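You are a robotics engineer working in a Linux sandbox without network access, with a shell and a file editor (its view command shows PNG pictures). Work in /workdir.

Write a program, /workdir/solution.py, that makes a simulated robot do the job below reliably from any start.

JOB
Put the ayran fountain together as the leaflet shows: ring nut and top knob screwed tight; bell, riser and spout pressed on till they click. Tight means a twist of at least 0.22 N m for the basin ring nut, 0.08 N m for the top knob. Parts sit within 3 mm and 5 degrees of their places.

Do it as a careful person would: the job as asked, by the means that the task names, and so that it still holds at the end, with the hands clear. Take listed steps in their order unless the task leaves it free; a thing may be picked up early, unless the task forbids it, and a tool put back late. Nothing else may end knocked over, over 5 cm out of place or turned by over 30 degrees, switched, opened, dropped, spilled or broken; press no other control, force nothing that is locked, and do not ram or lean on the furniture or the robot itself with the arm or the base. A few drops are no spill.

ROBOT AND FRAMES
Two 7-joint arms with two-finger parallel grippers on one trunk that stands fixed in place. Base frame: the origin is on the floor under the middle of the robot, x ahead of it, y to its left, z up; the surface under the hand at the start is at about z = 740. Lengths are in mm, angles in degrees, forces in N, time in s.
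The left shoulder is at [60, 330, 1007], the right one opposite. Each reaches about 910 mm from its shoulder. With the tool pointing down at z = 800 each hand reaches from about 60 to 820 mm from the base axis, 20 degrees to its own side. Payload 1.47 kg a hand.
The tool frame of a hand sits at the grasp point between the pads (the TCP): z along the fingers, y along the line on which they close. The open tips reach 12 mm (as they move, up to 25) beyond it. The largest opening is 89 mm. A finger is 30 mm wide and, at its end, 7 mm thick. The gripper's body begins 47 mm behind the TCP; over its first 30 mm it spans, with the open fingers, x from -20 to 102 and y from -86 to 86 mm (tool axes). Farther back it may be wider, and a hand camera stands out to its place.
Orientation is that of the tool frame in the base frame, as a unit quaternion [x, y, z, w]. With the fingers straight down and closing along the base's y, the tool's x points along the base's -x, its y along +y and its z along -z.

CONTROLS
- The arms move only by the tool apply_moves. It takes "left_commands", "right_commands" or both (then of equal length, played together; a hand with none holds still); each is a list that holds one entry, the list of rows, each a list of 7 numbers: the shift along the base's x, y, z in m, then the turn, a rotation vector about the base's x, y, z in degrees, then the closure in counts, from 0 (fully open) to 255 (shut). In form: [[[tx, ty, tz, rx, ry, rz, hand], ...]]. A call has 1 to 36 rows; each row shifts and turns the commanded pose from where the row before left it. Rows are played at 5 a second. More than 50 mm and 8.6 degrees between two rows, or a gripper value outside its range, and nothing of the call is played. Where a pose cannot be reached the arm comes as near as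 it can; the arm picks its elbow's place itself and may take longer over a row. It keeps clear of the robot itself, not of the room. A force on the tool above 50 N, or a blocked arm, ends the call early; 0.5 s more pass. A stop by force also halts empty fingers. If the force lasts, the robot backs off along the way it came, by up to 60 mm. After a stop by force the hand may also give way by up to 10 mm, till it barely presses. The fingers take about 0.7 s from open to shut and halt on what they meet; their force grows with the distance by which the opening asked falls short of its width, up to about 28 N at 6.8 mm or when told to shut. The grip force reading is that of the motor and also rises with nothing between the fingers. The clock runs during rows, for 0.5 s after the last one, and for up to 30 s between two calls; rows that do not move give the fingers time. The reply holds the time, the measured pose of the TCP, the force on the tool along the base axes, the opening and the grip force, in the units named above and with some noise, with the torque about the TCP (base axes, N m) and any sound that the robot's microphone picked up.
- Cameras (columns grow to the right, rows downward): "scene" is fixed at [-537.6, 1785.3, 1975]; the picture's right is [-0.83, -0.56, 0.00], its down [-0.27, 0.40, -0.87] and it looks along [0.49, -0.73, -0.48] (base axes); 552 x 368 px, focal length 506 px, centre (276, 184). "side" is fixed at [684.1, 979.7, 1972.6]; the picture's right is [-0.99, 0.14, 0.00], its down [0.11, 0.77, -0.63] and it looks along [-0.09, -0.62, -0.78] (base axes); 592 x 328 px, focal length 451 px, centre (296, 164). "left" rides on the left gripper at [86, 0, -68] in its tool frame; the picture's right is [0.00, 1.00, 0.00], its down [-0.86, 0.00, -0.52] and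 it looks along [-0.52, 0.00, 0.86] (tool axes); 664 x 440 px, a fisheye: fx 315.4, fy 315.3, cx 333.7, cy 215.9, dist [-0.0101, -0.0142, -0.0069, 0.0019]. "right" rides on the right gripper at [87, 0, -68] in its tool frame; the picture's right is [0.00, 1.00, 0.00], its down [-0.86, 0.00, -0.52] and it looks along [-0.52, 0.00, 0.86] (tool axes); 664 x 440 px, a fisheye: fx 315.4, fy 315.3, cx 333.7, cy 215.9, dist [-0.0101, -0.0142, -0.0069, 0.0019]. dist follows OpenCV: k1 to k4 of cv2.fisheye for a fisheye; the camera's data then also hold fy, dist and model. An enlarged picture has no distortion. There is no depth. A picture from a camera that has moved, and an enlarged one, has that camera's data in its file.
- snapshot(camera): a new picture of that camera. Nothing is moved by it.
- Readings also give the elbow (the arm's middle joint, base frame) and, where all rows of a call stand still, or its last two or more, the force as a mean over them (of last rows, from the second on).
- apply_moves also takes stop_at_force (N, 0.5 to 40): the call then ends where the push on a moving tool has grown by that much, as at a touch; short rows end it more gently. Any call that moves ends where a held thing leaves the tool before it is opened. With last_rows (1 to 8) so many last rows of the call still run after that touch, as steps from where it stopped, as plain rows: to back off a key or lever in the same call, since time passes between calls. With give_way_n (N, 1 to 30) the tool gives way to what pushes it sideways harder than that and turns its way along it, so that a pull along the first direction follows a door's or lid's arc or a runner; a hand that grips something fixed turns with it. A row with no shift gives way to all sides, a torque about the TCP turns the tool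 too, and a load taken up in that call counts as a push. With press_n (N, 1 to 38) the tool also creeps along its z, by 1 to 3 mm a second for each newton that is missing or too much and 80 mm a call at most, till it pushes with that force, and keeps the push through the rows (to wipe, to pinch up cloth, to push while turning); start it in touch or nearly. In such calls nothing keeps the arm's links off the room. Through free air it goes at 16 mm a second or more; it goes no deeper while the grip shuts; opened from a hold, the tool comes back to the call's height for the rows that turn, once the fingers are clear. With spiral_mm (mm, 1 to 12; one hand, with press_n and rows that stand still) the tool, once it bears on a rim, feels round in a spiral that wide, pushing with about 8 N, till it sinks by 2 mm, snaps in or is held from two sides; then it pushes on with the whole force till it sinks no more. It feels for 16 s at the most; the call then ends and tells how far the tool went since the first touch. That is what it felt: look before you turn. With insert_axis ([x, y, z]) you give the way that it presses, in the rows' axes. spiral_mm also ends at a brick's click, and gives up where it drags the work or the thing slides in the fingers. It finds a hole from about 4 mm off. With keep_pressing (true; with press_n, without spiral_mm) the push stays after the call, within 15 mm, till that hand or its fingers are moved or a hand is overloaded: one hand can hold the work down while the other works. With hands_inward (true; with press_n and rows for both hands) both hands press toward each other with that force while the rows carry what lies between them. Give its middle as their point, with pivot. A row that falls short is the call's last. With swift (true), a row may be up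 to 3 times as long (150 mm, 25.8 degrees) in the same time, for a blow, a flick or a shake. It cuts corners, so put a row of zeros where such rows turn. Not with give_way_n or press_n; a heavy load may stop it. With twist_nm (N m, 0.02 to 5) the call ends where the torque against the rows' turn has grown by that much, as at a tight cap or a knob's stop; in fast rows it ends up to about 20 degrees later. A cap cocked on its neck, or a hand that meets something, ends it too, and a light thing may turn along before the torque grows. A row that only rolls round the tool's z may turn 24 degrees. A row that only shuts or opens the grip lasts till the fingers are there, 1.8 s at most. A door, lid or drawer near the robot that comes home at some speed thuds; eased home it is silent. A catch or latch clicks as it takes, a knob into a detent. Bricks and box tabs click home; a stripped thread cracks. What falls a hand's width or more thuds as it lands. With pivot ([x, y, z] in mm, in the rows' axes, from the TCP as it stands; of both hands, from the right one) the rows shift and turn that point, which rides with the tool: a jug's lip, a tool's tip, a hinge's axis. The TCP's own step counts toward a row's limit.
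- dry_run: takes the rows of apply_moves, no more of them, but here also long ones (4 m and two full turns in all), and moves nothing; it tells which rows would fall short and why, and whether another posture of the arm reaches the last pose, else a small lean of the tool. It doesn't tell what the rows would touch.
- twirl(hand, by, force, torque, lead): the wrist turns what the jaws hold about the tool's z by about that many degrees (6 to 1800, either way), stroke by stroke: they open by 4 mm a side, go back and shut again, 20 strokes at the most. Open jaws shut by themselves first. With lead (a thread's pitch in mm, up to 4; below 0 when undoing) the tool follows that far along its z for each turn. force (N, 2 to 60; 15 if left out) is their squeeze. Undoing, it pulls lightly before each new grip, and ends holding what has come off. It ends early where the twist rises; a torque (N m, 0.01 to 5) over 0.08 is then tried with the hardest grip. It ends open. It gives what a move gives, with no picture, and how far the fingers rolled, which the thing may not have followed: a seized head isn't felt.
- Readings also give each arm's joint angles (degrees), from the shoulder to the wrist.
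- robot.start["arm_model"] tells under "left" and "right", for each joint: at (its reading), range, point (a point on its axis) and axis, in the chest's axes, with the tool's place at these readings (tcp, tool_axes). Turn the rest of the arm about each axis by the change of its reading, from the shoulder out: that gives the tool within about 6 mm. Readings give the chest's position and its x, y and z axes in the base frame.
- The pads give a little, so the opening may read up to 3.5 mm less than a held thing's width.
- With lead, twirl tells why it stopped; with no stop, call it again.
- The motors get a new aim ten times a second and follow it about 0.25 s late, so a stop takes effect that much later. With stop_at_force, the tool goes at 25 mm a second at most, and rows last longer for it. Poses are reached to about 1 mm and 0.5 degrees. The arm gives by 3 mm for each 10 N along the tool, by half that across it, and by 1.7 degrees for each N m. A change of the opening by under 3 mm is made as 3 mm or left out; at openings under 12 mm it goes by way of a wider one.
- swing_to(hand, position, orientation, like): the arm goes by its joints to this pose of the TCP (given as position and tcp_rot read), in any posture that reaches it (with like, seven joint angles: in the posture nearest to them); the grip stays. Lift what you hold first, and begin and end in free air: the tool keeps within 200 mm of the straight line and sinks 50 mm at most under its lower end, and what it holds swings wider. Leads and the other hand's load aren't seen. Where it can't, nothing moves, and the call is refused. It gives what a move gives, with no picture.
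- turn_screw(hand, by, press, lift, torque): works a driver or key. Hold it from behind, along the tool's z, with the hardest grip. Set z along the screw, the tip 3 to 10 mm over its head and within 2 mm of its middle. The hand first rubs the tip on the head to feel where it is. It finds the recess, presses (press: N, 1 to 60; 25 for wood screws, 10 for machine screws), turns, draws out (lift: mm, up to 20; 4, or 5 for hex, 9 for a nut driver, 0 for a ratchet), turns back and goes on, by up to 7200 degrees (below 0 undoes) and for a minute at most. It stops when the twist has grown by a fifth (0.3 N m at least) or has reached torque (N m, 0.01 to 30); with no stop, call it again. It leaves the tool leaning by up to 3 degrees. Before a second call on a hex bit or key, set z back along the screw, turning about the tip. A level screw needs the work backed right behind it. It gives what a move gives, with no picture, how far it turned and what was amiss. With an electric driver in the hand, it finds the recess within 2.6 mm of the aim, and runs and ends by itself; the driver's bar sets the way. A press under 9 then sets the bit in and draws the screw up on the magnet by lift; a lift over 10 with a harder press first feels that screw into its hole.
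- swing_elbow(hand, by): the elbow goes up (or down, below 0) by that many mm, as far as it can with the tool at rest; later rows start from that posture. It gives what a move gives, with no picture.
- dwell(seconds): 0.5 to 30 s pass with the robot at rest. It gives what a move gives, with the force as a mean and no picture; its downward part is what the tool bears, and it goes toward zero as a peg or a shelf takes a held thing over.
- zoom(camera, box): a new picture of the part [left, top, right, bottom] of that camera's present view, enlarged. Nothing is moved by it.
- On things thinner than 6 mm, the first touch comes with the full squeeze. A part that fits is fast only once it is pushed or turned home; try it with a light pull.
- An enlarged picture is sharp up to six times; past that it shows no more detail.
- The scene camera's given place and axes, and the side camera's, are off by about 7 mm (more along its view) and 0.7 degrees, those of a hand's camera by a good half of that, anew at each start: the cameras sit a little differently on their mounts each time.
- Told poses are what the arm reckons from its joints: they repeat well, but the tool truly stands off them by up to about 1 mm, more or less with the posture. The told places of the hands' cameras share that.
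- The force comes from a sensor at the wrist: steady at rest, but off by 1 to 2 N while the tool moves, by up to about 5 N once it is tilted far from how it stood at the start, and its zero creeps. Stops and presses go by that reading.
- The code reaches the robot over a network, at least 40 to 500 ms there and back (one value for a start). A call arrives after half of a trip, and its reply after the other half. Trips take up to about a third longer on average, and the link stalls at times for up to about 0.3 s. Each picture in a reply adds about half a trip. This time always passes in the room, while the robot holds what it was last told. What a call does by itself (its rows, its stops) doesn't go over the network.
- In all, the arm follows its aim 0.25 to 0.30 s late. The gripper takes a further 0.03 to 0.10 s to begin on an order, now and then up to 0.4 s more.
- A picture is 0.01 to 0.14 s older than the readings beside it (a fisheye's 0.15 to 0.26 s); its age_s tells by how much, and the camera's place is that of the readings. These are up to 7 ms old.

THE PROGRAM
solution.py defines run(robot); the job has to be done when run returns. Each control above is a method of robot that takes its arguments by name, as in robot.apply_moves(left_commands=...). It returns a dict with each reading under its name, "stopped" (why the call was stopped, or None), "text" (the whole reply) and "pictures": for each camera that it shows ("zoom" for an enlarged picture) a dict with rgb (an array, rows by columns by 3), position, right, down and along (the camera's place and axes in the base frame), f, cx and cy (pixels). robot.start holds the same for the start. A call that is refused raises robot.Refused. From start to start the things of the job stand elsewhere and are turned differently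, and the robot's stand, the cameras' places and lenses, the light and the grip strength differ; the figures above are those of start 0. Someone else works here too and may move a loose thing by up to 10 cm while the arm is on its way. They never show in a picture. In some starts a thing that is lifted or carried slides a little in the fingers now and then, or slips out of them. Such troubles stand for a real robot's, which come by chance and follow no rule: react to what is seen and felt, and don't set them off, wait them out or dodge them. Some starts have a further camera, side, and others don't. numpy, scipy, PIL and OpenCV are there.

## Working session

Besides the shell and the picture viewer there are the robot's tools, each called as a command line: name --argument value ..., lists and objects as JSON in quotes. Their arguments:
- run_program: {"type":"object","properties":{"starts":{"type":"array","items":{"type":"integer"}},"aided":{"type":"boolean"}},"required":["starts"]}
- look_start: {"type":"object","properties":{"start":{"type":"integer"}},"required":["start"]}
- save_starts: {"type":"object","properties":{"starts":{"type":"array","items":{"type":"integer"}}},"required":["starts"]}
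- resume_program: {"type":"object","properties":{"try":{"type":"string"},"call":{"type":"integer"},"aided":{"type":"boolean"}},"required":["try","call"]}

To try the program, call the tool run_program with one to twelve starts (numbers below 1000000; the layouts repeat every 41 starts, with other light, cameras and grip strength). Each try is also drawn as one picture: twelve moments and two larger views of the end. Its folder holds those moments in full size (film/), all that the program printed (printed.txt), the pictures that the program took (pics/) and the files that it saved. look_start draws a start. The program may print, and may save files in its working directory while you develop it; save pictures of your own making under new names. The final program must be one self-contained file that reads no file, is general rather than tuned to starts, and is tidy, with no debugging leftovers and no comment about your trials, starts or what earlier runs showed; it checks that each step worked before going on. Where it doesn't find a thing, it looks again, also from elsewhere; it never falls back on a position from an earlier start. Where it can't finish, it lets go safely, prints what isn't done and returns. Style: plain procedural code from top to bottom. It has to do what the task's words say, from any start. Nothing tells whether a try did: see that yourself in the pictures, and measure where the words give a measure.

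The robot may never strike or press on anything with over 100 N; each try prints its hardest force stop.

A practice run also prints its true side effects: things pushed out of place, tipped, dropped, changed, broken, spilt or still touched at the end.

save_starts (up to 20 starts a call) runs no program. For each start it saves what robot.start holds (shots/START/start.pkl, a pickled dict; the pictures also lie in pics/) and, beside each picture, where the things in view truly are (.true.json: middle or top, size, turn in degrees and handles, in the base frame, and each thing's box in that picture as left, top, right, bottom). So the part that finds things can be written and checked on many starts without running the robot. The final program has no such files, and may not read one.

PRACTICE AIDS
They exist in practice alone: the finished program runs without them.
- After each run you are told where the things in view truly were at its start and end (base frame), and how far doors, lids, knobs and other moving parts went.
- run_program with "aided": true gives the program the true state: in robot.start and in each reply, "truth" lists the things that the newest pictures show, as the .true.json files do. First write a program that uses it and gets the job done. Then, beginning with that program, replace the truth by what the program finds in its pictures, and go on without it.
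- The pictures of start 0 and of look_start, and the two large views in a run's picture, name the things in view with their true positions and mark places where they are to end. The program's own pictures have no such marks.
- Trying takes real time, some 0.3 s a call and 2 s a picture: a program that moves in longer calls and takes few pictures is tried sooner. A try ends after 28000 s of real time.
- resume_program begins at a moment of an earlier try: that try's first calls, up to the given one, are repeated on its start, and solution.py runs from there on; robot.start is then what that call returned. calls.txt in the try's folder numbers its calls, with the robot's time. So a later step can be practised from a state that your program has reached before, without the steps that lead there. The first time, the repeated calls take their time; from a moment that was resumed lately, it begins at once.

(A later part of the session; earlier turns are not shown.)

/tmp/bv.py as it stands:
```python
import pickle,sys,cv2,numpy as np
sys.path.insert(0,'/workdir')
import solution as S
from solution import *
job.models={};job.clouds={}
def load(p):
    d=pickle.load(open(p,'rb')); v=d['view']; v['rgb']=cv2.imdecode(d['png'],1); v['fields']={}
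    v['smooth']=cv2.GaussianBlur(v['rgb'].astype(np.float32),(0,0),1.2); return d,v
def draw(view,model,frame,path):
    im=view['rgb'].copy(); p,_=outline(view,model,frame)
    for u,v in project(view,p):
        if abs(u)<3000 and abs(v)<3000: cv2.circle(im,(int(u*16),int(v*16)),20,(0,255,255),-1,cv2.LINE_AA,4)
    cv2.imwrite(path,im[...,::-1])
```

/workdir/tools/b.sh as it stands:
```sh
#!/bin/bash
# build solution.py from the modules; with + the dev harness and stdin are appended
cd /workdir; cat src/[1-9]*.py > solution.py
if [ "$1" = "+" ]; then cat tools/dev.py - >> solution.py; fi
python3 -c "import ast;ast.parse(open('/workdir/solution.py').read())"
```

run_program --starts '[212,213,214,215,216,217,218,219,220,221,222,223]' --aided true

```text
start 212: the program did not end by itself; ended at 1420 s after 574 calls; force stops 0; side effects: none; picture: runs/056_start212/film.png
truly, at the start (base frame, mm): fountain base middle [680.0, 99.0, 788.0], turned 75.0 degrees; basin gasket middle [499.0, -123.0, 744.0], turned 145.0 degrees; copper basin middle [685.0, 384.0, 770.0], turned -35.0 degrees; pump impeller middle [469.0, 326.0, 749.0], turned -141.0 degrees; foam dish middle [648.0, -257.0, 756.0], turned -94.0 degrees; basin ring nut middle [470.0, 84.0, 748.0], turned -41.0 degrees; pump bell middle [763.0, -144.0, 770.0], turned 63.0 degrees; riser tube middle [643.0, -377.0, 753.0], turned -109.0 degrees; twin spout middle [463.0, -338.0, 754.0], turned -114.0 degrees; top knob middle [607.0, -49.0, 751.0], turned -107.0 degrees
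truly, at the end (base frame, mm): fountain base middle [644.0, 102.0, 788.0], turned 75.0 degrees; basin gasket middle [643.0, 102.0, 794.0], turned -138.0 degrees; copper basin middle [644.0, 103.0, 829.0], turned -50.0 degrees; pump impeller middle [644.0, 102.0, 831.0], turned 169.0 degrees; foam dish middle [644.0, 102.0, 900.0], turned -45.0 degrees; basin ring nut middle [644.0, 102.0, 810.0], turned 82.0 degrees; pump bell middle [644.0, 102.0, 833.0], turned 50.0 degrees; riser tube middle [644.0, 102.0, 894.0], turned -140.0 degrees; twin spout middle [644.0, 102.0, 944.0], turned 154.0 degrees; top knob middle [616.0, 63.0, 816.0], turned -25.0 degrees; leaflet middle [960.0, 42.0, 873.0], turned -90.0 degrees
PLAN False {'bell': ['foot'], 'knob': ['route', 'foot', 'basin']}
Starting over: t558 staged foot drop of the bell
Starting over: t938 staged route drop of the knob
Starting over: t998 staged foot drop of the knob
Starting over: t1142 staged basin drop of the knob

start 213: the simulator could not run this start; take another

start 214: the simulator could not run this start; take another

start 215: the program ran to its end; ended at 1547 s after 529 calls; force stops 0; side effects: none; picture: runs/056_start215/film.png
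truly, at the start (base frame, mm): fountain base middle [678.0, 101.0, 788.0], turned -82.0 degrees; basin gasket middle [464.0, 123.0, 744.0], turned 60.0 degrees; copper basin middle [693.0, 333.0, 770.0], turned 4.0 degrees; pump impeller middle [445.0, 447.0, 749.0], turned -114.0 degrees; foam dish middle [778.0, -173.0, 756.0], turned -81.0 degrees; basin ring nut middle [539.0, 272.0, 748.0], turned -72.0 degrees; pump bell middle [547.0, -176.0, 770.0], turned -157.0 degrees; riser tube middle [525.0, -67.0, 753.0], turned 33.0 degrees; twin spout middle [445.0, -300.0, 754.0], turned 153.0 degrees; top knob middle [714.0, -273.0, 751.0], turned -17.0 degrees; tube stand middle [655.0, -75.0, 751.0], turned -90.0 degrees
truly, at the end (base frame, mm): fountain base middle [645.0, 107.0, 788.0], turned -75.0 degrees; basin gasket middle [645.0, 107.0, 794.0], turned 105.0 degrees; copper basin middle [645.0, 108.0, 829.0], turned -12.0 degrees; pump impeller middle [645.0, 107.0, 831.0], turned -167.0 degrees; foam dish middle [645.0, 107.0, 899.0], turned 66.0 degrees; basin ring nut middle [645.0, 107.0, 810.0], turned 132.0 degrees; pump bell middle [645.0, 107.0, 832.0], turned -128.0 degrees; riser tube middle [645.0, 107.0, 893.0], turned -71.0 degrees; twin spout middle [645.0, 107.0, 943.0], turned 162.0 degrees; top knob middle [645.0, 107.0, 972.0], turned -32.0 degrees
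PLAN True {}
Starting over: t765 the ring nut is not fast
Starting over: t849 the ring nut slipped out of the fingers
The fountain is put together.

start 216: the simulator could not run this start; take another

start 217: the program ran to its end; ended at 1900 s after 739 calls; force stops 1, the hardest at 50 N; side effects: none; picture: runs/056_start217/film.png
truly, at the start (base frame, mm): fountain base middle [659.0, 79.0, 788.0], turned -90.0 degrees; basin gasket middle [485.0, 226.0, 744.0], turned -46.0 degrees; copper basin middle [703.0, 367.0, 770.0], turned 0.0 degrees; pump impeller middle [440.0, 437.0, 749.0], turned -113.0 degrees; foam dish middle [739.0, -225.0, 756.0], turned 175.0 degrees; basin ring nut middle [447.0, 371.0, 748.0], turned -172.0 degrees; pump bell middle [804.0, -67.0, 770.0], turned 23.0 degrees; riser tube middle [365.0, -174.0, 753.0], turned -163.0 degrees; twin spout middle [471.0, 78.0, 754.0], turned -61.0 degrees; top knob middle [541.0, -53.0, 751.0], turned 149.0 degrees; tube stand middle [705.0, -75.0, 751.0], turned -90.0 degrees
truly, at the end (base frame, mm): fountain base middle [636.0, 90.0, 788.0], turned -86.0 degrees; basin gasket middle [637.0, 90.0, 794.0], turned -47.0 degrees; copper basin middle [637.0, 89.0, 829.0], turned -30.0 degrees; pump impeller middle [636.0, 90.0, 831.0], turned -179.0 degrees; foam dish middle [641.0, -54.0, 758.0], turned -119.0 degrees; basin ring nut middle [636.0, 90.0, 810.0], turned -167.0 degrees; pump bell middle [479.0, -7.0, 768.0], turned -32.0 degrees; riser tube middle [537.0, 8.0, 757.0], turned 104.0 degrees; twin spout middle [623.0, -82.0, 754.0], turned -89.0 degrees; top knob middle [446.0, 54.0, 754.0], turned 106.0 degrees
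PLAN False {'riser': ['foot'], 'knob': ['dish', 'foot', 'basin']}
Starting over: t643 staged foot drop of the riser
Starting over: t1054 staged dish drop of the knob
Starting over: t1335 staged foot drop of the knob
Starting over: t1389 staged basin drop of the knob
Starting over: t1658 the spout is not where it was
Starting over: t1731 the spout is not where it was
Starting over: t1804 the spout is not where it was
Starting over: t1877 the spout is not where it was
DEV TIME CAP ['base', 'gasket', 'basin', 'ring nut', 'impeller', 'bell', 'riser', 'dish', 'spout']

start 218: the program ran to its end; ended at 980 s after 329 calls; force stops 0; side effects: none; picture: runs/056_start218/film.png
truly, at the start (base frame, mm): fountain base middle [605.0, -50.0, 788.0], turned -90.0 degrees; basin gasket middle [442.0, 239.0, 744.0], turned 16.0 degrees; copper basin middle [635.0, 209.0, 770.0], turned -176.0 degrees; pump impeller middle [400.0, 63.0, 749.0], turned -109.0 degrees; foam dish middle [405.0, -396.0, 756.0], turned -174.0 degrees; basin ring nut middle [551.0, 415.0, 748.0], turned 113.0 degrees; pump bell middle [429.0, -25.0, 770.0], turned -179.0 degrees; riser tube middle [545.0, -181.0, 753.0], turned 136.0 degrees; twin spout middle [769.0, -127.0, 754.0], turned -102.0 degrees; top knob middle [726.0, -251.0, 751.0], turned 103.0 degrees; tube stand middle [655.0, -225.0, 751.0], turned -90.0 degrees
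truly, at the end (base frame, mm): fountain base middle [579.0, -15.0, 788.0], turned -91.0 degrees; basin gasket middle [579.0, -15.0, 794.0], turned 16.0 degrees; copper basin middle [580.0, -15.0, 829.0], turned -177.0 degrees; pump impeller middle [579.0, 87.0, 749.0], turned 42.0 degrees; foam dish middle [401.0, -173.0, 756.0], turned -144.0 degrees; basin ring nut middle [579.0, -15.0, 810.0], turned 54.0 degrees; pump bell middle [429.0, -25.0, 770.0], turned -179.0 degrees; riser tube middle [545.0, -181.0, 753.0], turned 136.0 degrees; twin spout middle [658.0, -375.0, 754.0], turned -160.0 degrees; top knob middle [726.0, -251.0, 751.0], turned 103.0 degrees
PLAN False {'impeller': ['foot'], 'knob': ['route', 'foot', 'basin']}
Starting over: t214 the basin is not as it was
Starting over: t577 staged foot drop of the impeller
Starting over: t672 the impeller is not as it was
Starting over: t769 the impeller is not as it was
Starting over: t867 the impeller is not as it was
Starting over: t971 the impeller is not as it was
Not mounted: impeller, bell, riser, dish, spout, knob

start 219: the simulator could not run this start; take another

start 220: the simulator could not run this start; take another

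start 221: the simulator could not run this start; take another

start 222: the program ran to its end; ended at 1907 s after 685 calls; force stops 0; side effects: none; picture: runs/056_start222/film.png
truly, at the start (base frame, mm): fountain base middle [586.0, 87.0, 788.0], turned 4.0 degrees; basin gasket middle [370.0, 210.0, 744.0], turned 40.0 degrees; copper basin middle [705.0, 463.0, 770.0], turned 84.0 degrees; pump impeller middle [672.0, 218.0, 749.0], turned 66.0 degrees; foam dish middle [726.0, -220.0, 756.0], turned -28.0 degrees; basin ring nut middle [376.0, 350.0, 748.0], turned 160.0 degrees; pump bell middle [553.0, -66.0, 770.0], turned -89.0 degrees; riser tube middle [559.0, -167.0, 753.0], turned -62.0 degrees; twin spout middle [447.0, -119.0, 754.0], turned -63.0 degrees; top knob middle [428.0, 121.0, 751.0], turned -144.0 degrees; tube stand middle [655.0, -75.0, 751.0], turned -90.0 degrees
truly, at the end (base frame, mm): fountain base middle [586.0, 87.0, 788.0], turned 4.0 degrees; basin gasket middle [586.0, 87.0, 794.0], turned 40.0 degrees; copper basin middle [586.0, 87.0, 829.0], turned 54.0 degrees; pump impeller middle [586.0, 87.0, 831.0], turned 88.0 degrees; foam dish middle [587.0, 87.0, 900.0], turned 16.0 degrees; basin ring nut middle [586.0, 87.0, 810.0], turned 118.0 degrees; pump bell middle [586.0, 87.0, 833.0], turned -45.0 degrees; riser tube middle [586.0, 87.0, 894.0], turned -133.0 degrees; twin spout middle [586.0, 87.0, 944.0], turned 149.0 degrees; top knob middle [437.0, -72.0, 752.0], turned 150.0 degrees; tube stand middle [655.0, -75.0, 751.0], turned -90.0 degrees
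PLAN False {'riser': ['foot'], 'knob': ['foot', 'basin', 'route']}
Starting over: t116 the fingers missed the impeller
Starting over: t704 staged foot drop of the riser
Starting over: t946 the spout slipped out of the fingers
Starting over: t1149 the knob slipped out of the fingers
Starting over: t1241 staged foot drop of the knob
Starting over: t1433 staged basin drop of the knob
Starting over: t1887 staged route drop of the knob
DEV TIME CAP ['base', 'gasket', 'basin', 'ring nut', 'impeller', 'bell', 'riser', 'dish', 'spout']

start 223: the program ran to its end; ended at 1914 s after 474 calls; force stops 0; side effects: none; picture: runs/056_start223/film.png
truly, at the start (base frame, mm): fountain base middle [665.0, 136.0, 788.0], turned -11.0 degrees; basin gasket middle [492.0, 378.0, 744.0], turned -36.0 degrees; copper basin middle [693.0, 476.0, 770.0], turned 39.0 degrees; pump impeller middle [600.0, 277.0, 749.0], turned 31.0 degrees; foam dish middle [617.0, -242.0, 756.0], turned 167.0 degrees; basin ring nut middle [472.0, 94.0, 748.0], turned 28.0 degrees; pump bell middle [446.0, 218.0, 770.0], turned 131.0 degrees; riser tube middle [724.0, -102.0, 753.0], turned 160.0 degrees; twin spout middle [431.0, -98.0, 754.0], turned 42.0 degrees; top knob middle [508.0, -19.0, 751.0], turned 145.0 degrees; tube stand middle [655.0, -25.0, 751.0], turned -90.0 degrees
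truly, at the end (base frame, mm): fountain base middle [665.0, 136.0, 788.0], turned -11.0 degrees; basin gasket middle [665.0, 137.0, 794.0], turned -62.0 degrees; copper basin middle [665.0, 135.0, 829.0], turned 11.0 degrees; pump impeller middle [580.0, 300.0, 749.0], turned 31.0 degrees; foam dish middle [380.0, 19.0, 756.0], turned -163.0 degrees; basin ring nut middle [665.0, 136.0, 810.0], turned -41.0 degrees; pump bell middle [446.0, 218.0, 770.0], turned 131.0 degrees; riser tube middle [541.0, -129.0, 753.0], turned -88.0 degrees; twin spout middle [431.0, -98.0, 754.0], turned 42.0 degrees; top knob middle [508.0, -19.0, 751.0], turned 145.0 degrees; tube stand middle [655.0, -25.0, 751.0], turned -90.0 degrees; leaflet middle [955.0, 89.0, 873.0], turned -89.0 degrees
PLAN True {}
Starting over: t196 the gasket slipped out of the fingers
Starting over: t905 the ring nut is not fast
Starting over: t1035 no room to take the ring nut
Starting over: t1534 the ring nut is not fast
DEV TIME CAP ['base', 'gasket', 'basin']
```

```bash
cd /workdir; free -m; ls runs | grep 056; for r in 212 213 214 216 219 220 221; do echo "## $r"; ls runs/056_start$r 2>/dev/null | wc -l; cat runs/056_start$r/printed.txt 2>/dev/null | tail -6; tail -2 runs/056_start$r/log.txt 2>/dev/null | cut -c1-140; done; dmesg 2>/dev/null | tail -5
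```

```text
               total        used        free      shared  buff/cache   available
Mem:            3984         440        2742          13        1090        3543
Swap:              0           0           0
056_start212
056_start213
056_start214
056_start215
056_start216
056_start217
056_start218
056_start219
056_start220
056_start221
056_start222
056_start223
## 212
621
PLAN False {'bell': ['foot'], 'knob': ['route', 'foot', 'basin']}
Starting over: t558 staged foot drop of the bell
Starting over: t938 staged route drop of the knob
Starting over: t998 staged foot drop of the knob
Starting over: t1142 staged basin drop of the knob
571 t1416 apply l  14 [645.4, 159.4, 1106.4] F [0.3, -0.9, 0.2] T [0.12, 0.04, 0.0] w 88.8 g 0.0 J [23, 36, -14, 44, 8, 101, 51] E [261, 259
573 t1420 apply l  15 [646.7, 166.0, 1106.8] F [0.3, -0.8, 0.1] T [0.12, 0.04, -0.01] w 88.8 g 0.1 J [28, 36, -26, 45, 15, 101, 108] E [258,
## 213
747
PLAN False {'riser': ['foot'], 'knob': ['basin', 'foot', 'route']}
Starting over: t547 the fingers missed the bell
Starting over: t703 staged foot drop of the riser
Starting over: t1112 staged basin drop of the knob
546 t1433 apply r  14 [365.8, 34.6, 1106.6] F [-0.1, 0.0, 1.0] T [0.0, -0.02, 0.0] w 88.7 g 0.0 J [24, 0, 26, 94, 0, 86, -52] E [94, -290, 1
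548 t1437 apply r  15 [307.7, -17.9, 1106.1] F [-0.1, 0.1, 0.9] T [-0.01, -0.01, -0.01] w 88.7 g 0.0 J [28, -16, 20, 110, 6, 86, -115] E [22
## 214
1234
PLAN False {'ring nut': ['foot'], 'knob': ['foot', 'basin', 'route']}
Starting over: t168 the knob slipped out of the fingers
Starting over: t370 staged foot drop of the ring nut
Starting over: t1026 staged foot drop of the knob
Starting over: t1287 staged basin drop of the knob
611 t1495 apply l  14 [634.0, 131.2, 1106.2] F [-2.2, 0.0, 0.7] T [-0.02, -0.32, 0.0] w 88.8 g 0.0 J [22, 34, -7, 47, 4, 100, 53] E [253, 25
613 t1500 apply l  15 [633.2, 141.0, 1106.4] F [-2.4, 0.2, 0.4] T [-0.04, -0.35, -0.01] w 88.8 g 0.1 J [29, 33, -20, 50, 11, 99, 108] E [245
## 216
1473
Starting over: t899 the fingers missed the impeller
Starting over: t1293 the spout is not where the helper should hold it
Starting over: t1313 the spout slipped out of the fingers
Starting over: t1512 staged foot drop of the knob
Starting over: t1576 staged route drop of the knob
Starting over: t1640 staged basin drop of the knob
637 t1776 apply l  15 [485.0, 151.8, 1022.5] F [-0.2, -0.8, -0.9] T [0.1, -0.01, 0.02] w 88.8 g 0.1 J [27, -4, -4, 112, 0, 72, 111] E [92, 3
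638 FIT views_into ['basin'] 0.64 at [483.7  69.6 798.9] moved [ 0.8 -1.6 -0.1] [ 0. -0.  0.]
## 219
914
PLAN False {'spout': ['foot'], 'knob': ['foot', 'basin', 'route']}
Starting over: t680 staged foot drop of the spout
Starting over: t795 something lies where the spout was to go
Starting over: t809 something lies where the spout was to go
Starting over: t1001 staged foot drop of the knob
Starting over: t1156 staged basin drop of the knob
541 t1367 apply l  14 [655.2, 206.5, 1106.5] F [1.1, 0.0, 0.5] T [0.04, 0.12, -0.03] w 88.8 g 0.0 J [16, 34, -9, 47, 5, 99, 52] E [260, 281,
543 t1371 apply l  15 [657.4, 214.9, 1106.7] F [1.0, -0.2, 0.6] T [0.07, 0.1, -0.03] w 88.8 g 0.0 J [19, 35, -17, 46, 10, 100, 109] E [262, 
## 220
1150
PLAN False {'impeller': ['foot'], 'knob': ['dish', 'basin', 'foot']}
Starting over: t433 staged foot drop of the impeller
Starting over: t498 no room to take the impeller
Starting over: t975 staged dish drop of the knob
Starting over: t1284 the knob slipped out of the fingers
529 t1412 apply l  14 [577.2, 34.4, 1019.7] F [-0.1, 0.2, 0.2] T [-0.04, 0.01, 0.0] w 88.8 g 0.1 J [33, 25, -5, 76, 2, 80, 52] E [204, 241, 
531 t1416 apply l  15 [512.3, 81.9, 1020.3] F [0.0, 0.4, 0.6] T [-0.08, 0.02, 0.01] w 88.8 g 0.1 J [39, 8, -11, 99, 1, 74, 112] E [136, 281,
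## 221
671
PLAN False {'impeller': ['foot'], 'knob': ['basin', 'foot', 'route']}
Starting over: t493 staged foot drop of the impeller
Starting over: t1016 staged basin drop of the knob
Starting over: t1230 the knob is nowhere to be seen
524 t1352 apply l  15 [630.4, 177.1, 1022.3] F [0.1, 0.1, -0.2] T [-0.01, 0.03, -0.03] w 88.8 g 0.1 J [28, 24, -18, 78, 8, 80, 109] E [212, 
525 FIT views_into ['basin'] 0.61 at [642.8  98.1 798.9] moved [ 0.3  0.3 -0.1] [ 0. -0.  0.]
```

```bash
cd /workdir
tools/b.sh; grep -H STRAY runs/056_start2*/log.txt | sed -E 's/runs.056_start//; s/.log.txt:== STRAY//; s/array//; s/views //' | cut -c1-150
cl(){ grep -vE "CMP|FIT scan" | sed -E "s/ J \[.*\] E \[[^]]*\]//; s/ T \[[^]]*\]//; s/head pan, tilt: \[[^]]*\]//" | cut -c1-190; }; grep -B42 -m1 -E "^!!.*spout is not where" runs/056_start217/log.txt | cl | head -24
sed -i 's/for a,b in sorted(job.fits.*if a),flush=True)/for a,b in []),flush=True)/' /tmp/t4.py; cat >> /tmp/t4.py <<'E'
    import resource; print('peak MB',resource.getrusage(resource.RUSAGE_SELF).ru_maxrss//1024,[len(v['fields']) for v in vs])
E
```

```text
212 knob floor [643. 102. 802.] 0.21 5 cpu 111 call 541 (([622.,  85., 964.]), 'tilt 4') true [616.0, 63.0, 816.0] 0
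212 knob floor [622.  85. 802.] 0.00 5 cpu 65 call 552 False true [616.0, 63.0, 816.0] 0
212 knob floor [644. 101. 886.] 0.26 5 cpu 90 call 563 (([672.,  83., 923.]), 'tilt 74') true [616.0, 63.0, 816.0] 0
213 knob floor [232. -32. 740.] 0.00 5 cpu 38 call 509 False true [407.0, 20.0, 816.0] 0
213 knob floor [365. -17. 802.] 0.12 5 cpu 116 call 523 (([373.,   7., 967.]), 'tilt 12') true [407.0, 20.0, 816.0] 0
213 knob floor [365. -19. 886.] 0.30 5 cpu 92 call 536 (([383., -43., 926.]), 'tilt 82') true [407.0, 20.0, 816.0] 0
214 knob floor [515.  37. 740.] 0.70 5 cpu 12 call 486 (([515.,  37., 755.]), 'tilt 74') true [514.0, 37.0, 754.0] 74
214 knob floor [614.  36. 802.] 0.16 5 cpu 110 call 592 (([611.,  67., 968.]), 'tilt 4') true [569.0, 9.0, 816.0] 0
214 knob floor [614.  36. 886.] 0.25 5 cpu 80 call 603 (([640.,  61., 901.]), 'tilt 66') true [569.0, 9.0, 816.0] 0
217 knob floor [637.  89. 802.] 0.27 5 cpu 110 call 481 (([631., 127., 821.]), 'tilt 19') true [630.0, 66.0, 904.0] 24
217 knob floor [631. 127. 802.] 0.00 5 cpu 51 call 492 False true [630.0, 66.0, 904.0] 24
217 knob floor [636.  90. 886.] 0.73 5 cpu 16 call 503 (([630.,  66., 904.]), 'tilt 24') true [630.0, 66.0, 904.0] 24
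217 knob floor [ 621. -110.  740.] 0.26 5 cpu 131 call 596 (([ 627., -104.,  752.]), 'tilt 74') true [618.0, 34.0, 816.0] 0
217 knob floor [637.  89. 802.] 0.68 5 cpu 18 call 609 (([619.,  33., 814.]), 'tilt 1') true [618.0, 34.0, 816.0] 0
219 knob floor [669. 171. 802.] 0.19 5 cpu 115 call 522 (([660., 202., 971.]), 'tilt 3') true [635.0, 118.0, 816.0] 0
219 knob floor [669. 171. 886.] 0.27 5 cpu 93 call 533 (([674., 136., 905.]), 'tilt 44') true [635.0, 118.0, 816.0] 0
220 knob floor [611.  90. 802.] 0.36 5 cpu 110 call 438 (([594., 135., 818.]), 'tilt 5') true [605.0, 69.0, 903.0] 11
220 knob floor [594. 135. 802.] 0.00 5 cpu 48 call 449 False true [605.0, 69.0, 903.0] 11
220 knob floor [612.  91. 886.] 0.33 5 cpu 94 call 460 (([606.,  67., 882.]), 'tilt 170') true [605.0, 69.0, 903.0] 11
220 knob floor [606.  67. 886.] 0.76 5 cpu 15 call 471 (([606.,  69., 904.]), 'tilt 11') true [605.0, 69.0, 903.0] 11
221 knob floor [643.  97. 802.] 0.00 5 cpu 115 call 462 False true [606.0, 46.0, 816.0] 0
221 knob floor [643.  97. 886.] 0.27 5 cpu 90 call 473 (([666., 125., 903.]), 'tilt 66') true [606.0, 46.0, 816.0] 0
221 knob floor [666. 125. 886.] 0.22 5 cpu 54 call 484 (([664., 127., 899.]), 'tilt 58') true [606.0, 46.0, 816.0] 0
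222 knob floor [775. -34. 740.] 0.00 5 cpu 42 call 613 False true [528.0, 66.0, 813.0] 93
222 knob floor [586.  87. 802.] 0.23 5 cpu 187 call 624 (([531.,  57., 820.]), 'tilt 70') true [528.0, 66.0, 813.0] 93
222 knob floor [531.  57. 802.] 0.46 5 cpu 50 call 635 (([529.,  66., 814.]), 'tilt 92') true [528.0, 66.0, 813.0] 93
222 knob floor [587.  88. 886.] 0.24 5 cpu 73 call 646 (([571.,  52., 910.]), 'tilt 68') true [528.0, 66.0, 813.0] 93
222 knob floor [571.  52. 886.] 0.26 5 cpu 62 call 657 (([610.,  67., 926.]), 'tilt 84') true [528.0, 66.0, 813.0] 93
222 knob floor [773. -39. 740.] 0.00 5 cpu 36 call 668 False true [528.0, 66.0, 813.0] 93
>> lay_out call 609
== checkpoint lay_out__609 call 609
>> relocate left knob True call 609
>> pick left knob True call 609
610 t1587 apply l  1 [626.9, 167.7, 1022.8] F [0.0, -0.7, -0.3] w 41.3 g 0.1 |  / stops so far: 1, the hardest at 50 N
611 t1596 apply l  36 [607.2, 13.5, 993.5] F [-0.3, -0.6, 0.4] w 41.3 g 0.1 |  / stops so far: 1, the hardest at 50 N
612 t1599 apply l  13 [604.5, -6.3, 929.3] F [-0.2, -0.8, 0.1] w 41.3 g 0.0 |  / stops so far: 1, the hardest at 50 N
613 t1610 apply l  1 [604.4, -6.3, 929.5] F [-0.2, -0.8, 0.2] w 41.3 g 0.0 |  / stops so far: 1, the hardest at 50 N
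614 t1613 apply l  6 [614.7, 22.4, 863.1] F [-0.1, -0.9, 0.1] w 41.3 g 0.0 |  / stops so far: 1, the hardest at 50 N
615 t1615 apply l {'stop_at_force': 6} 7 [618.1, 32.3, 838.3] F [-0.3, -0.5, 0.0] w 41.3 g 0.0 |  / stops so far: 1, the hardest at 50 N
616 t1616 apply l  1 [618.0, 32.2, 838.3] F [-0.3, -0.5, 0.0] w 22.7 g 27.7 |  / stops so far: 1, the hardest at 50 N
617 t1618 apply l  3 [618.0, 32.2, 838.3] F [-0.3, -0.5, 0.1] w 22.7 g 27.3 |  / stops so far: 1, the hardest at 50 N
618 t1621 apply l  12 [603.6, -6.2, 929.4] F [-0.2, -0.5, -0.6] w 22.7 g 27.8 |  / stops so far: 1, the hardest at 50 N
>> set_down left call 618
619 t1627 apply l  23 [445.5, 53.7, 818.2] F [-0.1, -0.4, -0.4] w 22.7 g 28.1 |  / stops so far: 1, the hardest at 50 N
620 FIT look_in_hand ['knob'] 0.57 at [444.7  55.2 781.6] moved [-1. -0. -1.] [ 0.2  0.8 -0.1]
620 FIT look_in_hand ['knob'] 0.83 at [444.6  54.9 782.3] moved [-1.1  0.2 -1.7] [-0.6  0.3  0.3]
621 t1630 apply l  2 [444.9, 52.9, 806.4] F [0.3, -0.5, -0.3] w 22.7 g 27.3 |  / stops so far: 1, the hardest at 50 N
622 t1633 apply l {'stop_at_force': 3} 12 [444.8, 52.5, 776.5] F [-0.2, -0.6, 0.3] w 22.7 g 27.9 |  / stops so far: 1, the hardest at 50 N / stopped in row 12 (left hand): TOUCH
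623 t1635 apply l  1 [444.8, 52.6, 776.4] F [-0.3, -0.5, 0.1] w 40.8 g 0.0 |  / stops so far: 1, the hardest at 50 N
624 t1637 apply l  8 [461.5, 32.0, 836.4] F [0.0, -0.5, 0.0] w 40.8 g 0.1 |  / stops so far: 1, the hardest at 50 N
SITE [637.  89. 740.] yaw -2
>> mount knob call 624
== checkpoint mount_knob_624 call 624
```

```bash
cd /workdir; export OMP_NUM_THREADS=1; f=$(ls runs/056_start221/s_*.pkl | head -1); python3 -m cProfile -o /tmp/prof /tmp/t4.py ${f#runs/}; python3 -c "
import pstats; pstats.Stats('/tmp/prof').sort_stats('cumtime').print_stats(18)" | grep -E "solution|method|built" | cut -c1-130
```

```text
056_start221/s_462.pkl knob 0.00 False [606.0, 46.0, 816.0] 0 154s 
peak MB 409 [13, 13, 11, 12, 11]
    849/1    0.038    0.000  155.716  155.716 {built-in method builtins.exec}
        1    0.011    0.011  154.263  154.263 /workdir/solution.py:1494(find_stray)
    17100   14.907    0.001   90.975    0.005 /workdir/solution.py:454(outline)
       20    0.030    0.001   85.900    4.295 /workdir/solution.py:642(triangulate)
     1320    1.574    0.001   69.883    0.053 /workdir/solution.py:581(refine)
       25    0.277    0.011   67.533    2.701 /workdir/solution.py:626(sightings)
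     7860   35.966    0.005   49.518    0.006 /workdir/solution.py:527(match)
    17100   15.360    0.001   30.721    0.002 /workdir/solution.py:422(behind_solid)
    17100    1.246    0.000   23.942    0.001 /workdir/solution.py:441(hidden)
   427500    7.140    0.000   21.117    0.000 /workdir/solution.py:433(behind_box)
       40    0.007    0.000   20.291    0.507 /workdir/solution.py:613(locate)
  2891947   16.768    0.000   16.768    0.000 {method 'reduce' of 'numpy.ufunc' objects}
      160    0.055    0.000   13.967    0.087 /workdir/solution.py:554(search)
    17300   10.768    0.001   13.703    0.001 /workdir/solution.py:415(in_solid)
   149396    1.700    0.000    8.071    0.000 /workdir/solution.py:459(add_line)
    23580    4.861    0.000    7.830    0.000 /workdir/solution.py:537(<genexpr>)
```

```bash
cd /workdir && wc -l src/*.py && ls runs | tail -30 && cat tools/b.sh && free -m
```

```text
  138 src/10_const.py
   95 src/20_geom.py
  158 src/30_motion.py
  277 src/40_vision.py
   51 src/50_camera.py
  358 src/60_plan.py
  289 src/70_handle.py
  220 src/75_survey.py
  315 src/80_build.py
  125 src/xlib.py
 2026 total
053_start123
053_start124
053_start127
053_start129
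053_start132
054_start113
055_start200
055_start201
055_start202
055_start203
055_start204
055_start205
055_start206
055_start207
055_start208
055_start209
055_start210
055_start211
056_start212
056_start213
056_start214
056_start215
056_start216
056_start217
056_start218
056_start219
056_start220
056_start221
056_start222
056_start223
#!/bin/bash
# build solution.py from the modules; with + the dev harness and stdin are appended
cd /workdir; cat src/[1-9]*.py > solution.py
if [ "$1" = "+" ]; then cat tools/dev.py - >> solution.py; fi
python3 -c "import ast;ast.parse(open('/workdir/solution.py').read())"
               total        used        free      shared  buff/cache   available
Mem:            3984         411        3276          13         586        3573
Swap:              0           0           0
```

```bash
cd /workdir && cat src/40_vision.py
```

```text
# ----------------------------------------------------------- outline fitting
def solid_of(profile):
    """The half section as a bitmap of 8 cells a millimetre, a little shrunk."""
    corners = np.round(np.array(profile, float) * 8).astype(np.int32)
    radius, top = corners.max(0) + 3
    bitmap = cv2.fillPoly(np.zeros((top + 1, radius), np.uint8), [corners + (0, 1)], 1)
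    return cv2.erode(bitmap, np.ones((3, 3), np.uint8))[1:]


def model_of(name):
    if name not in job.models:
        profile = THINGS[name]["profile"]
        job.models[name] = dict(THINGS[name], rods=rods_of(name), solid=solid_of(profile) if profile else None,
                                pivot=Z * height(name) / 2)
    return job.models[name]


def spinning(name):
    """The model of a part that may have turned about its axis, between the pads or on its seat."""
    model = model_of(name)
    return dict(model, spins=model.get("spins", range(-40, 41, 4) if model["rods"] else [0]))


def in_solid(solid, points):
    """Which points, given in its frame, lie within a body of revolution."""
    row = np.round(points[..., 2] * 8).astype(int)
    column = np.round(np.hypot(points[..., 0], points[..., 1]) * 8).astype(int)
    return solid[np.clip(row, -1, solid.shape[0] - 1), np.minimum(column, solid.shape[1] - 1)] > 0


def behind_solid(solid, points, eye):
    """Which points a body of revolution hides from the eye, all in the body's frame."""
    top, radius = np.array(solid.shape) / 8
    bound, rays = np.hypot(top / 2, radius), unit(eye - points)
    nearest = dot(Z * top / 2 - points, rays)
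    result = np.linalg.norm(points + rays * nearest - Z * top / 2, axis=1) < bound
    along = np.maximum(nearest[result] - bound, 0) + np.cumsum(np.linspace(0.35, max(0.35, bound / 35), 140))
    result[result] = in_solid(solid, points[result, None] + rays[result, None] * along[..., None]).any(1)
    return result


def behind_box(low, high, points, eye):
    """Which points a box hides from the eye, all in the box's frame."""
    span = eye - points + 1e-9
    ends = np.stack([(low - points) / span, (high - points) / span])
    enter, leave = ends.min(0).max(1), ends.max(0).min(1)
    return (enter < leave) & (leave > 0) & (enter < 1)


def hidden(view, points):
    """Which points (base frame) the hands and what else stands in the view hide."""
    result = np.zeros(len(points), bool)
    for frame, boxes in view["hands"]:
        local, eye = carry(inverse(frame), points), carry(inverse(frame), view["eye"])
        for low, high in boxes:
            result |= behind_box(low, high, local, eye)
    for name, frame in view["screens"]:
        back = inverse(frame)
        result |= behind_solid(model_of(name)["solid"], carry(back, points), carry(back, view["eye"]))
    return result


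def outline(view, model, frame):
    """Points on the model's visible edges, and the edges' directions there (base frame)."""
    eye = carry(inverse(frame), view["eye"])
    points, tangents = [], []

    def add_line(a, b):
        count = int(np.clip(np.linalg.norm(b - a) / 1.5, 4, 24))
        points.append(a + np.linspace(0.1, 0.9, count)[:, None] * (b - a))
        tangents.append(np.tile(unit(b - a), (count, 1)))

    corners = np.array(model["profile"], float).reshape(-1, 2)
    sides = unit(np.roll(corners, -1, 0) - corners)
    for (r, z), (r1, z1), before, after in zip(corners, np.roll(corners, -1, 0), np.roll(sides, 1, 0), sides):
        if r == 0:
            continue
        count, depth = model.get("lobes", (0, 0)) if r > 0.9 * corners[:, 0].max() and z < 16 else (0, 0)
        a = np.linspace(0, 2 * np.pi, int(np.clip(3 * r + 4 * count, 12, max(70, 2 * r))), endpoint=False)[:, None]
        out, along = np.cos(a) * X + np.sin(a) * Y, np.cos(a) * Y - np.sin(a) * X
        ring = (r + depth * (1 + np.cos(count * a))) * out + z * Z
        facing = [dot(eye - ring, rise * out - spread * Z)[:, 0] > 0 for spread, rise in (before, after)]
        shows = (count > 0 or angle(before, after) > 42) | (facing[0] != facing[1])
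        points.append(ring[shows])
        tangents.append(unit(r * along - depth * count * np.sin(count * a) * out)[shows])
        if r1 > 0 and z1 - z > 2:
            grazing = (r + (r1 - r) / (z1 - z) * (eye[2] - z)) / np.hypot(eye[0], eye[1])
            for side in (-1, 1) if abs(grazing) < 1 else ():
                b = np.arctan2(eye[1], eye[0]) + side * np.arccos(grazing)
                out = np.array([np.cos(b), np.sin(b), 0])
                crest = 1.7 * depth * (r == r1)
                add_line((r + crest) * out + z * Z, (r1 + crest) * out + z1 * Z)
    for a, b, radius in model["rods"]:
        for side in (-1, 1) if radius else (0,):
            aside = side * radius * unit(np.cross(b - a, eye - a))
            add_line(a + aside, b + aside)
    points, tangents = np.vstack(points), np.vstack(tangents)
    if model["solid"] is not None:
        seen = ~behind_solid(model["solid"], points, eye)
        points, tangents = points[seen], tangents[seen]
    for corner in model.get("fins", []):
        seen = ~behind_box(np.array([-corner[0], -corner[1], 0.2]), np.array(corner), points, eye)
        points, tangents = points[seen], tangents[seen]
    points, tangents = carry(frame, points * model.get("squash", 1)), tangents @ frame[:3, :3].T
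    seen = ~hidden(view, points)
    return points[seen], tangents[seen]


def project(view, points):
    local = (points - view["eye"]) @ view["axes"]
    return view["centre"] + view["f"] * local[..., :2] / np.maximum(local[..., 2:], 1e-3)


def normals(view, points, tangents):
    along = unit(project(view, points + 0.1 * tangents) - project(view, points) + 1e-9)
    return np.c_[-along[:, 1], along[:, 0]]


def in_picture(view, pixels):
    return ((pixels > 4) & (pixels < np.array(view["rgb"].shape[1::-1]) - 5)).all(-1)


def edge_field(view, blur):
    """Per pixel, how clearly an edge runs there (0 to 1) times the phasor of twice its direction."""
    blur = round(max(1.0, blur), 1)
    if blur not in view["fields"]:
        image = cv2.GaussianBlur(view["rgb"].astype(np.float32), (0, 0), blur)
        gx, gy = (cv2.Sobel(image, cv2.CV_32F, *order, scale=blur / 8) for order in ((1, 0), (0, 1)))
        field = (gx * gx - gy * gy).sum(2) + 2j * (gx * gy).sum(2)
        field /= np.abs(field) + 4 + 3 * np.median(np.abs(field))
        field[[0, -1]] = field[:, [0, -1]] = 0
        view["fields"][blur] = field.astype(np.complex64)
    return view["fields"][blur]


def match(view, points, tangents, shifts, blur):
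    """For each shift of the outline, how well the picture's edges run along it (up to 1); crowded points count less."""
    field = edge_field(view, blur)
    normal = normals(view, points, tangents)
    flat = project(view, points) / scale_at(view, points.mean(0))
    weight = 1 / np.exp(-((flat[:, None] - flat) ** 2).sum(2) / 5).sum(1)
    phasor = (weight / weight.sum() * (normal[:, 0] - 1j * normal[:, 1]) ** 2).astype(np.complex64)
    local = ((points - view["eye"]) @ view["axes"]).astype(np.float32)
    local = local + (shifts @ view["axes"]).astype(np.float32)[:, None]
    scale = view["f"] / np.maximum(local[..., 2], 1)
    column, row = (np.clip(local[..., k] * scale + view["centre"][k] + 0.5, 0, field.shape[1 - k] - 1).astype(int)
                   for k in (0, 1))
    return (field[row, column] @ phasor).real


def grid(first, second, reach, cell):
    """Shifts along two directions, out to the reach."""
    ticks = np.arange(-round(reach / cell), round(reach / cell) + 1) * cell
    a, b = (v.ravel() for v in np.meshgrid(ticks, ticks))
    return (np.outer(a, first) + np.outer(b, second))[np.hypot(a, b) <= reach + cell / 2]


def scale_at(view, point):
    """Pixels a millimetre."""
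    return view["f"] / max((point - view["eye"]) @ view["axes"][:, 2], 1)


def search(view, model, guesses, shifts, cell):
    """Each guess at its best shift, as (score, pose), the best first."""
    blur = 0.6 * cell * scale_at(view, carry(guesses[0], model["pivot"]))
    results = []
    for guess in guesses:
        points, tangents = outline(view, model, guess)
        if len(points) > 20:
            some = slice(None, None, len(points) // 130 + 1)
            scores = match(view, points[some], tangents[some], shifts, blur)
            results.append((scores.max(), shifted(guess, shifts[scores.argmax()])))
    return sorted(results, key=lambda result: -result[0])


def nearest_edges(view, pixels, normal, reach):
    """How far along each normal the most telling edge lies, in pixels, and how strong it is."""
    steps = np.arange(-reach - 1, reach + 1.01, 0.5)
    probes = (pixels[:, None] + normal[:, None] * steps[:, None]).astype(np.float32)
    colours = cv2.remap(view["smooth"], probes[..., 0], probes[..., 1], cv2.INTER_LINEAR,
                        borderMode=cv2.BORDER_REPLICATE)
    slope, steps = np.linalg.norm(colours[:, 4:] - colours[:, :-4], axis=2) / 2, steps[3:-3]
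    before, here, after = slope[:, :-2], slope[:, 1:-1], slope[:, 2:]
    peaks = here * (here >= before) * (here >= after)
    k = np.arange(len(pixels)), (peaks / (peaks + 10) * np.exp(-0.5 * (steps / (0.6 * reach)) ** 2)).argmax(1)
    fine = 0.5 * (before[k] - after[k]) / np.minimum(before[k] - 2 * here[k] + after[k], -1e-6)
    return steps[k[1]] + 0.5 * np.clip(fine, -0.5, 0.5), peaks[k]


def refine(view, model, frame, axes, spread, slack):
    """Pull the model onto the picture's edges; returns (score, pose).

    spread is how far the pose may well be off along (mm) and about (degrees) the three
    axes, and slack how far from the model (mm) an edge is looked for at first.
    """
    spread = np.r_[spread[:3], np.radians(spread[3:])] + 1e-6
    scale = scale_at(view, carry(frame, model["pivot"]))
    moved = np.zeros(6)
    for reach in np.geomspace(max(3.0, slack * scale), 3.0, 7):
        points, tangents = outline(view, model, frame)
        seen = in_picture(view, project(view, points))
        if seen.sum() < 20:
            return 0.0, frame
        points, tangents, pivot = points[seen], tangents[seen], carry(frame, model["pivot"])
        pixels, normal = project(view, points), normals(view, points, tangents)
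        offset, strength = nearest_edges(view, pixels, normal, reach)
        weight = 0.5 * strength / (strength + 5) / (1 + (offset / (0.4 * reach)) ** 2) ** 2
        motions = [*axes.T, *(np.cross(axis, points - pivot) for axis in axes.T)]
        slopes = np.hstack([dot(project(view, points + 1e-3 * m) - pixels, normal) * 1e3 for m in motions])
        step = np.linalg.solve(slopes.T @ (slopes * weight[:, None]) + np.diag(spread ** -2),
                               slopes.T @ (weight * offset) - moved / spread ** 2)
        moved += step
        frame = pose(pivot + axes @ step[:3]) @ turn(axes @ step[3:], np.degrees(1)) @ pose(-pivot) @ frame
    points, tangents = outline(view, model, frame)
    seen = in_picture(view, project(view, points))
    if seen.sum() < 20:
        return 0.0, frame
    score = match(view, points[seen], tangents[seen], np.zeros((1, 3)), 0.15 * scale)[0]
    return score * min(1.0, 2 * seen.mean()), frame


def locate(view, model, guesses, axes, reach, spread, cell=1.0):
    """Search round the guesses in the plane of the first two axes, then refine; returns (score, pose)."""
    first, second = axes.T[:2]
    spins = [turn(Z, degrees) for degrees in model.get("spins", [0])]
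    fits = []
    for _, rough in search(view, model, guesses, grid(first, second, reach, cell), cell)[:3]:
        nearby = grid(first, second, 4 * cell, cell / 2)
        for _, fine in search(view, model, [rough @ spin for spin in spins], nearby, cell / 2)[:1]:
            score, fit = refine(view, model, fine, axes, spread, cell)
            fits.append((score, aimed(fit[:3, 3], fit[:3, 2], rough[:3, 0]) if "lobes" in model else fit))
    return best_of(fits)


def sightings(view, model, guesses, shifts, cell):
    """The guesses that fit best at each of the few shifts where any fits well."""
    blur = 0.6 * cell * scale_at(view, carry(guesses[0], model["pivot"]))
    scores = np.zeros((len(guesses), len(shifts)))
    for guess, row in zip(guesses, scores):
        points, tangents = outline(view, model, guess)
        if len(points) > 20:
            some = slice(None, None, len(points) // 100 + 1)
            row[:] = match(view, points[some], tangents[some], shifts, blur)
    for _ in range(4):
        near = np.linalg.norm(shifts - shifts[scores.max(0).argmax()], axis=1) < 6 * cell
        best = np.argsort(-scores[:, near].max(1))[:60]
        yield [shifted(guesses[k], shifts[near][scores[k, near].argmax()]) for k in best]
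        scores[:, near] = 0


def triangulate(first, views, model, guesses):
    """Fit a thing that was roughly seen in the first view to all the views; returns (score, pose)."""
    for _ in range(2):
        score, frame = locate(first, model, guesses, first["axes"], 4, (3, 3, 8, 8, 8, 8), 1)
        if score < FAIR:
            return 0.0, frame
        centre = frame @ pose(model["pivot"])
        guesses = [centre @ turn(axis, 9) @ inverse(centre) @ frame for axis in product((0, -1, 1), repeat=3)]
    pivot = centre[:3, 3]
    depths = np.outer(np.arange(-35, 36), unit(pivot - first["eye"]))
    outlines = [(view, *outline(view, model, frame)) for view in views]
    scores = sum(match(view, points, tangents, depths, scale_at(view, pivot))
                 for view, points, tangents in outlines if len(points) > 20)
    frame = shifted(frame, depths[scores.argmax()])
    spins = [turn(Z, degrees) for degrees in (model["spins"] if "lobes" in model else [0])]
    for slack in (3, 1.5, 0.7):
        scores = []
        for view in views:
            score, fit = best_of([refine(view, model, frame @ spin, view["axes"], (0.5, 0.5, 0.2, 2, 2, 2), slack)
                                  for spin in spins])
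            scores.append(score)
            frame = fit if score > FAIR else frame
    return np.mean(sorted(scores)[-3:]), frame


def best_of(fits):
    return max(fits, key=lambda fit: fit[0], default=(0.0, None))
```

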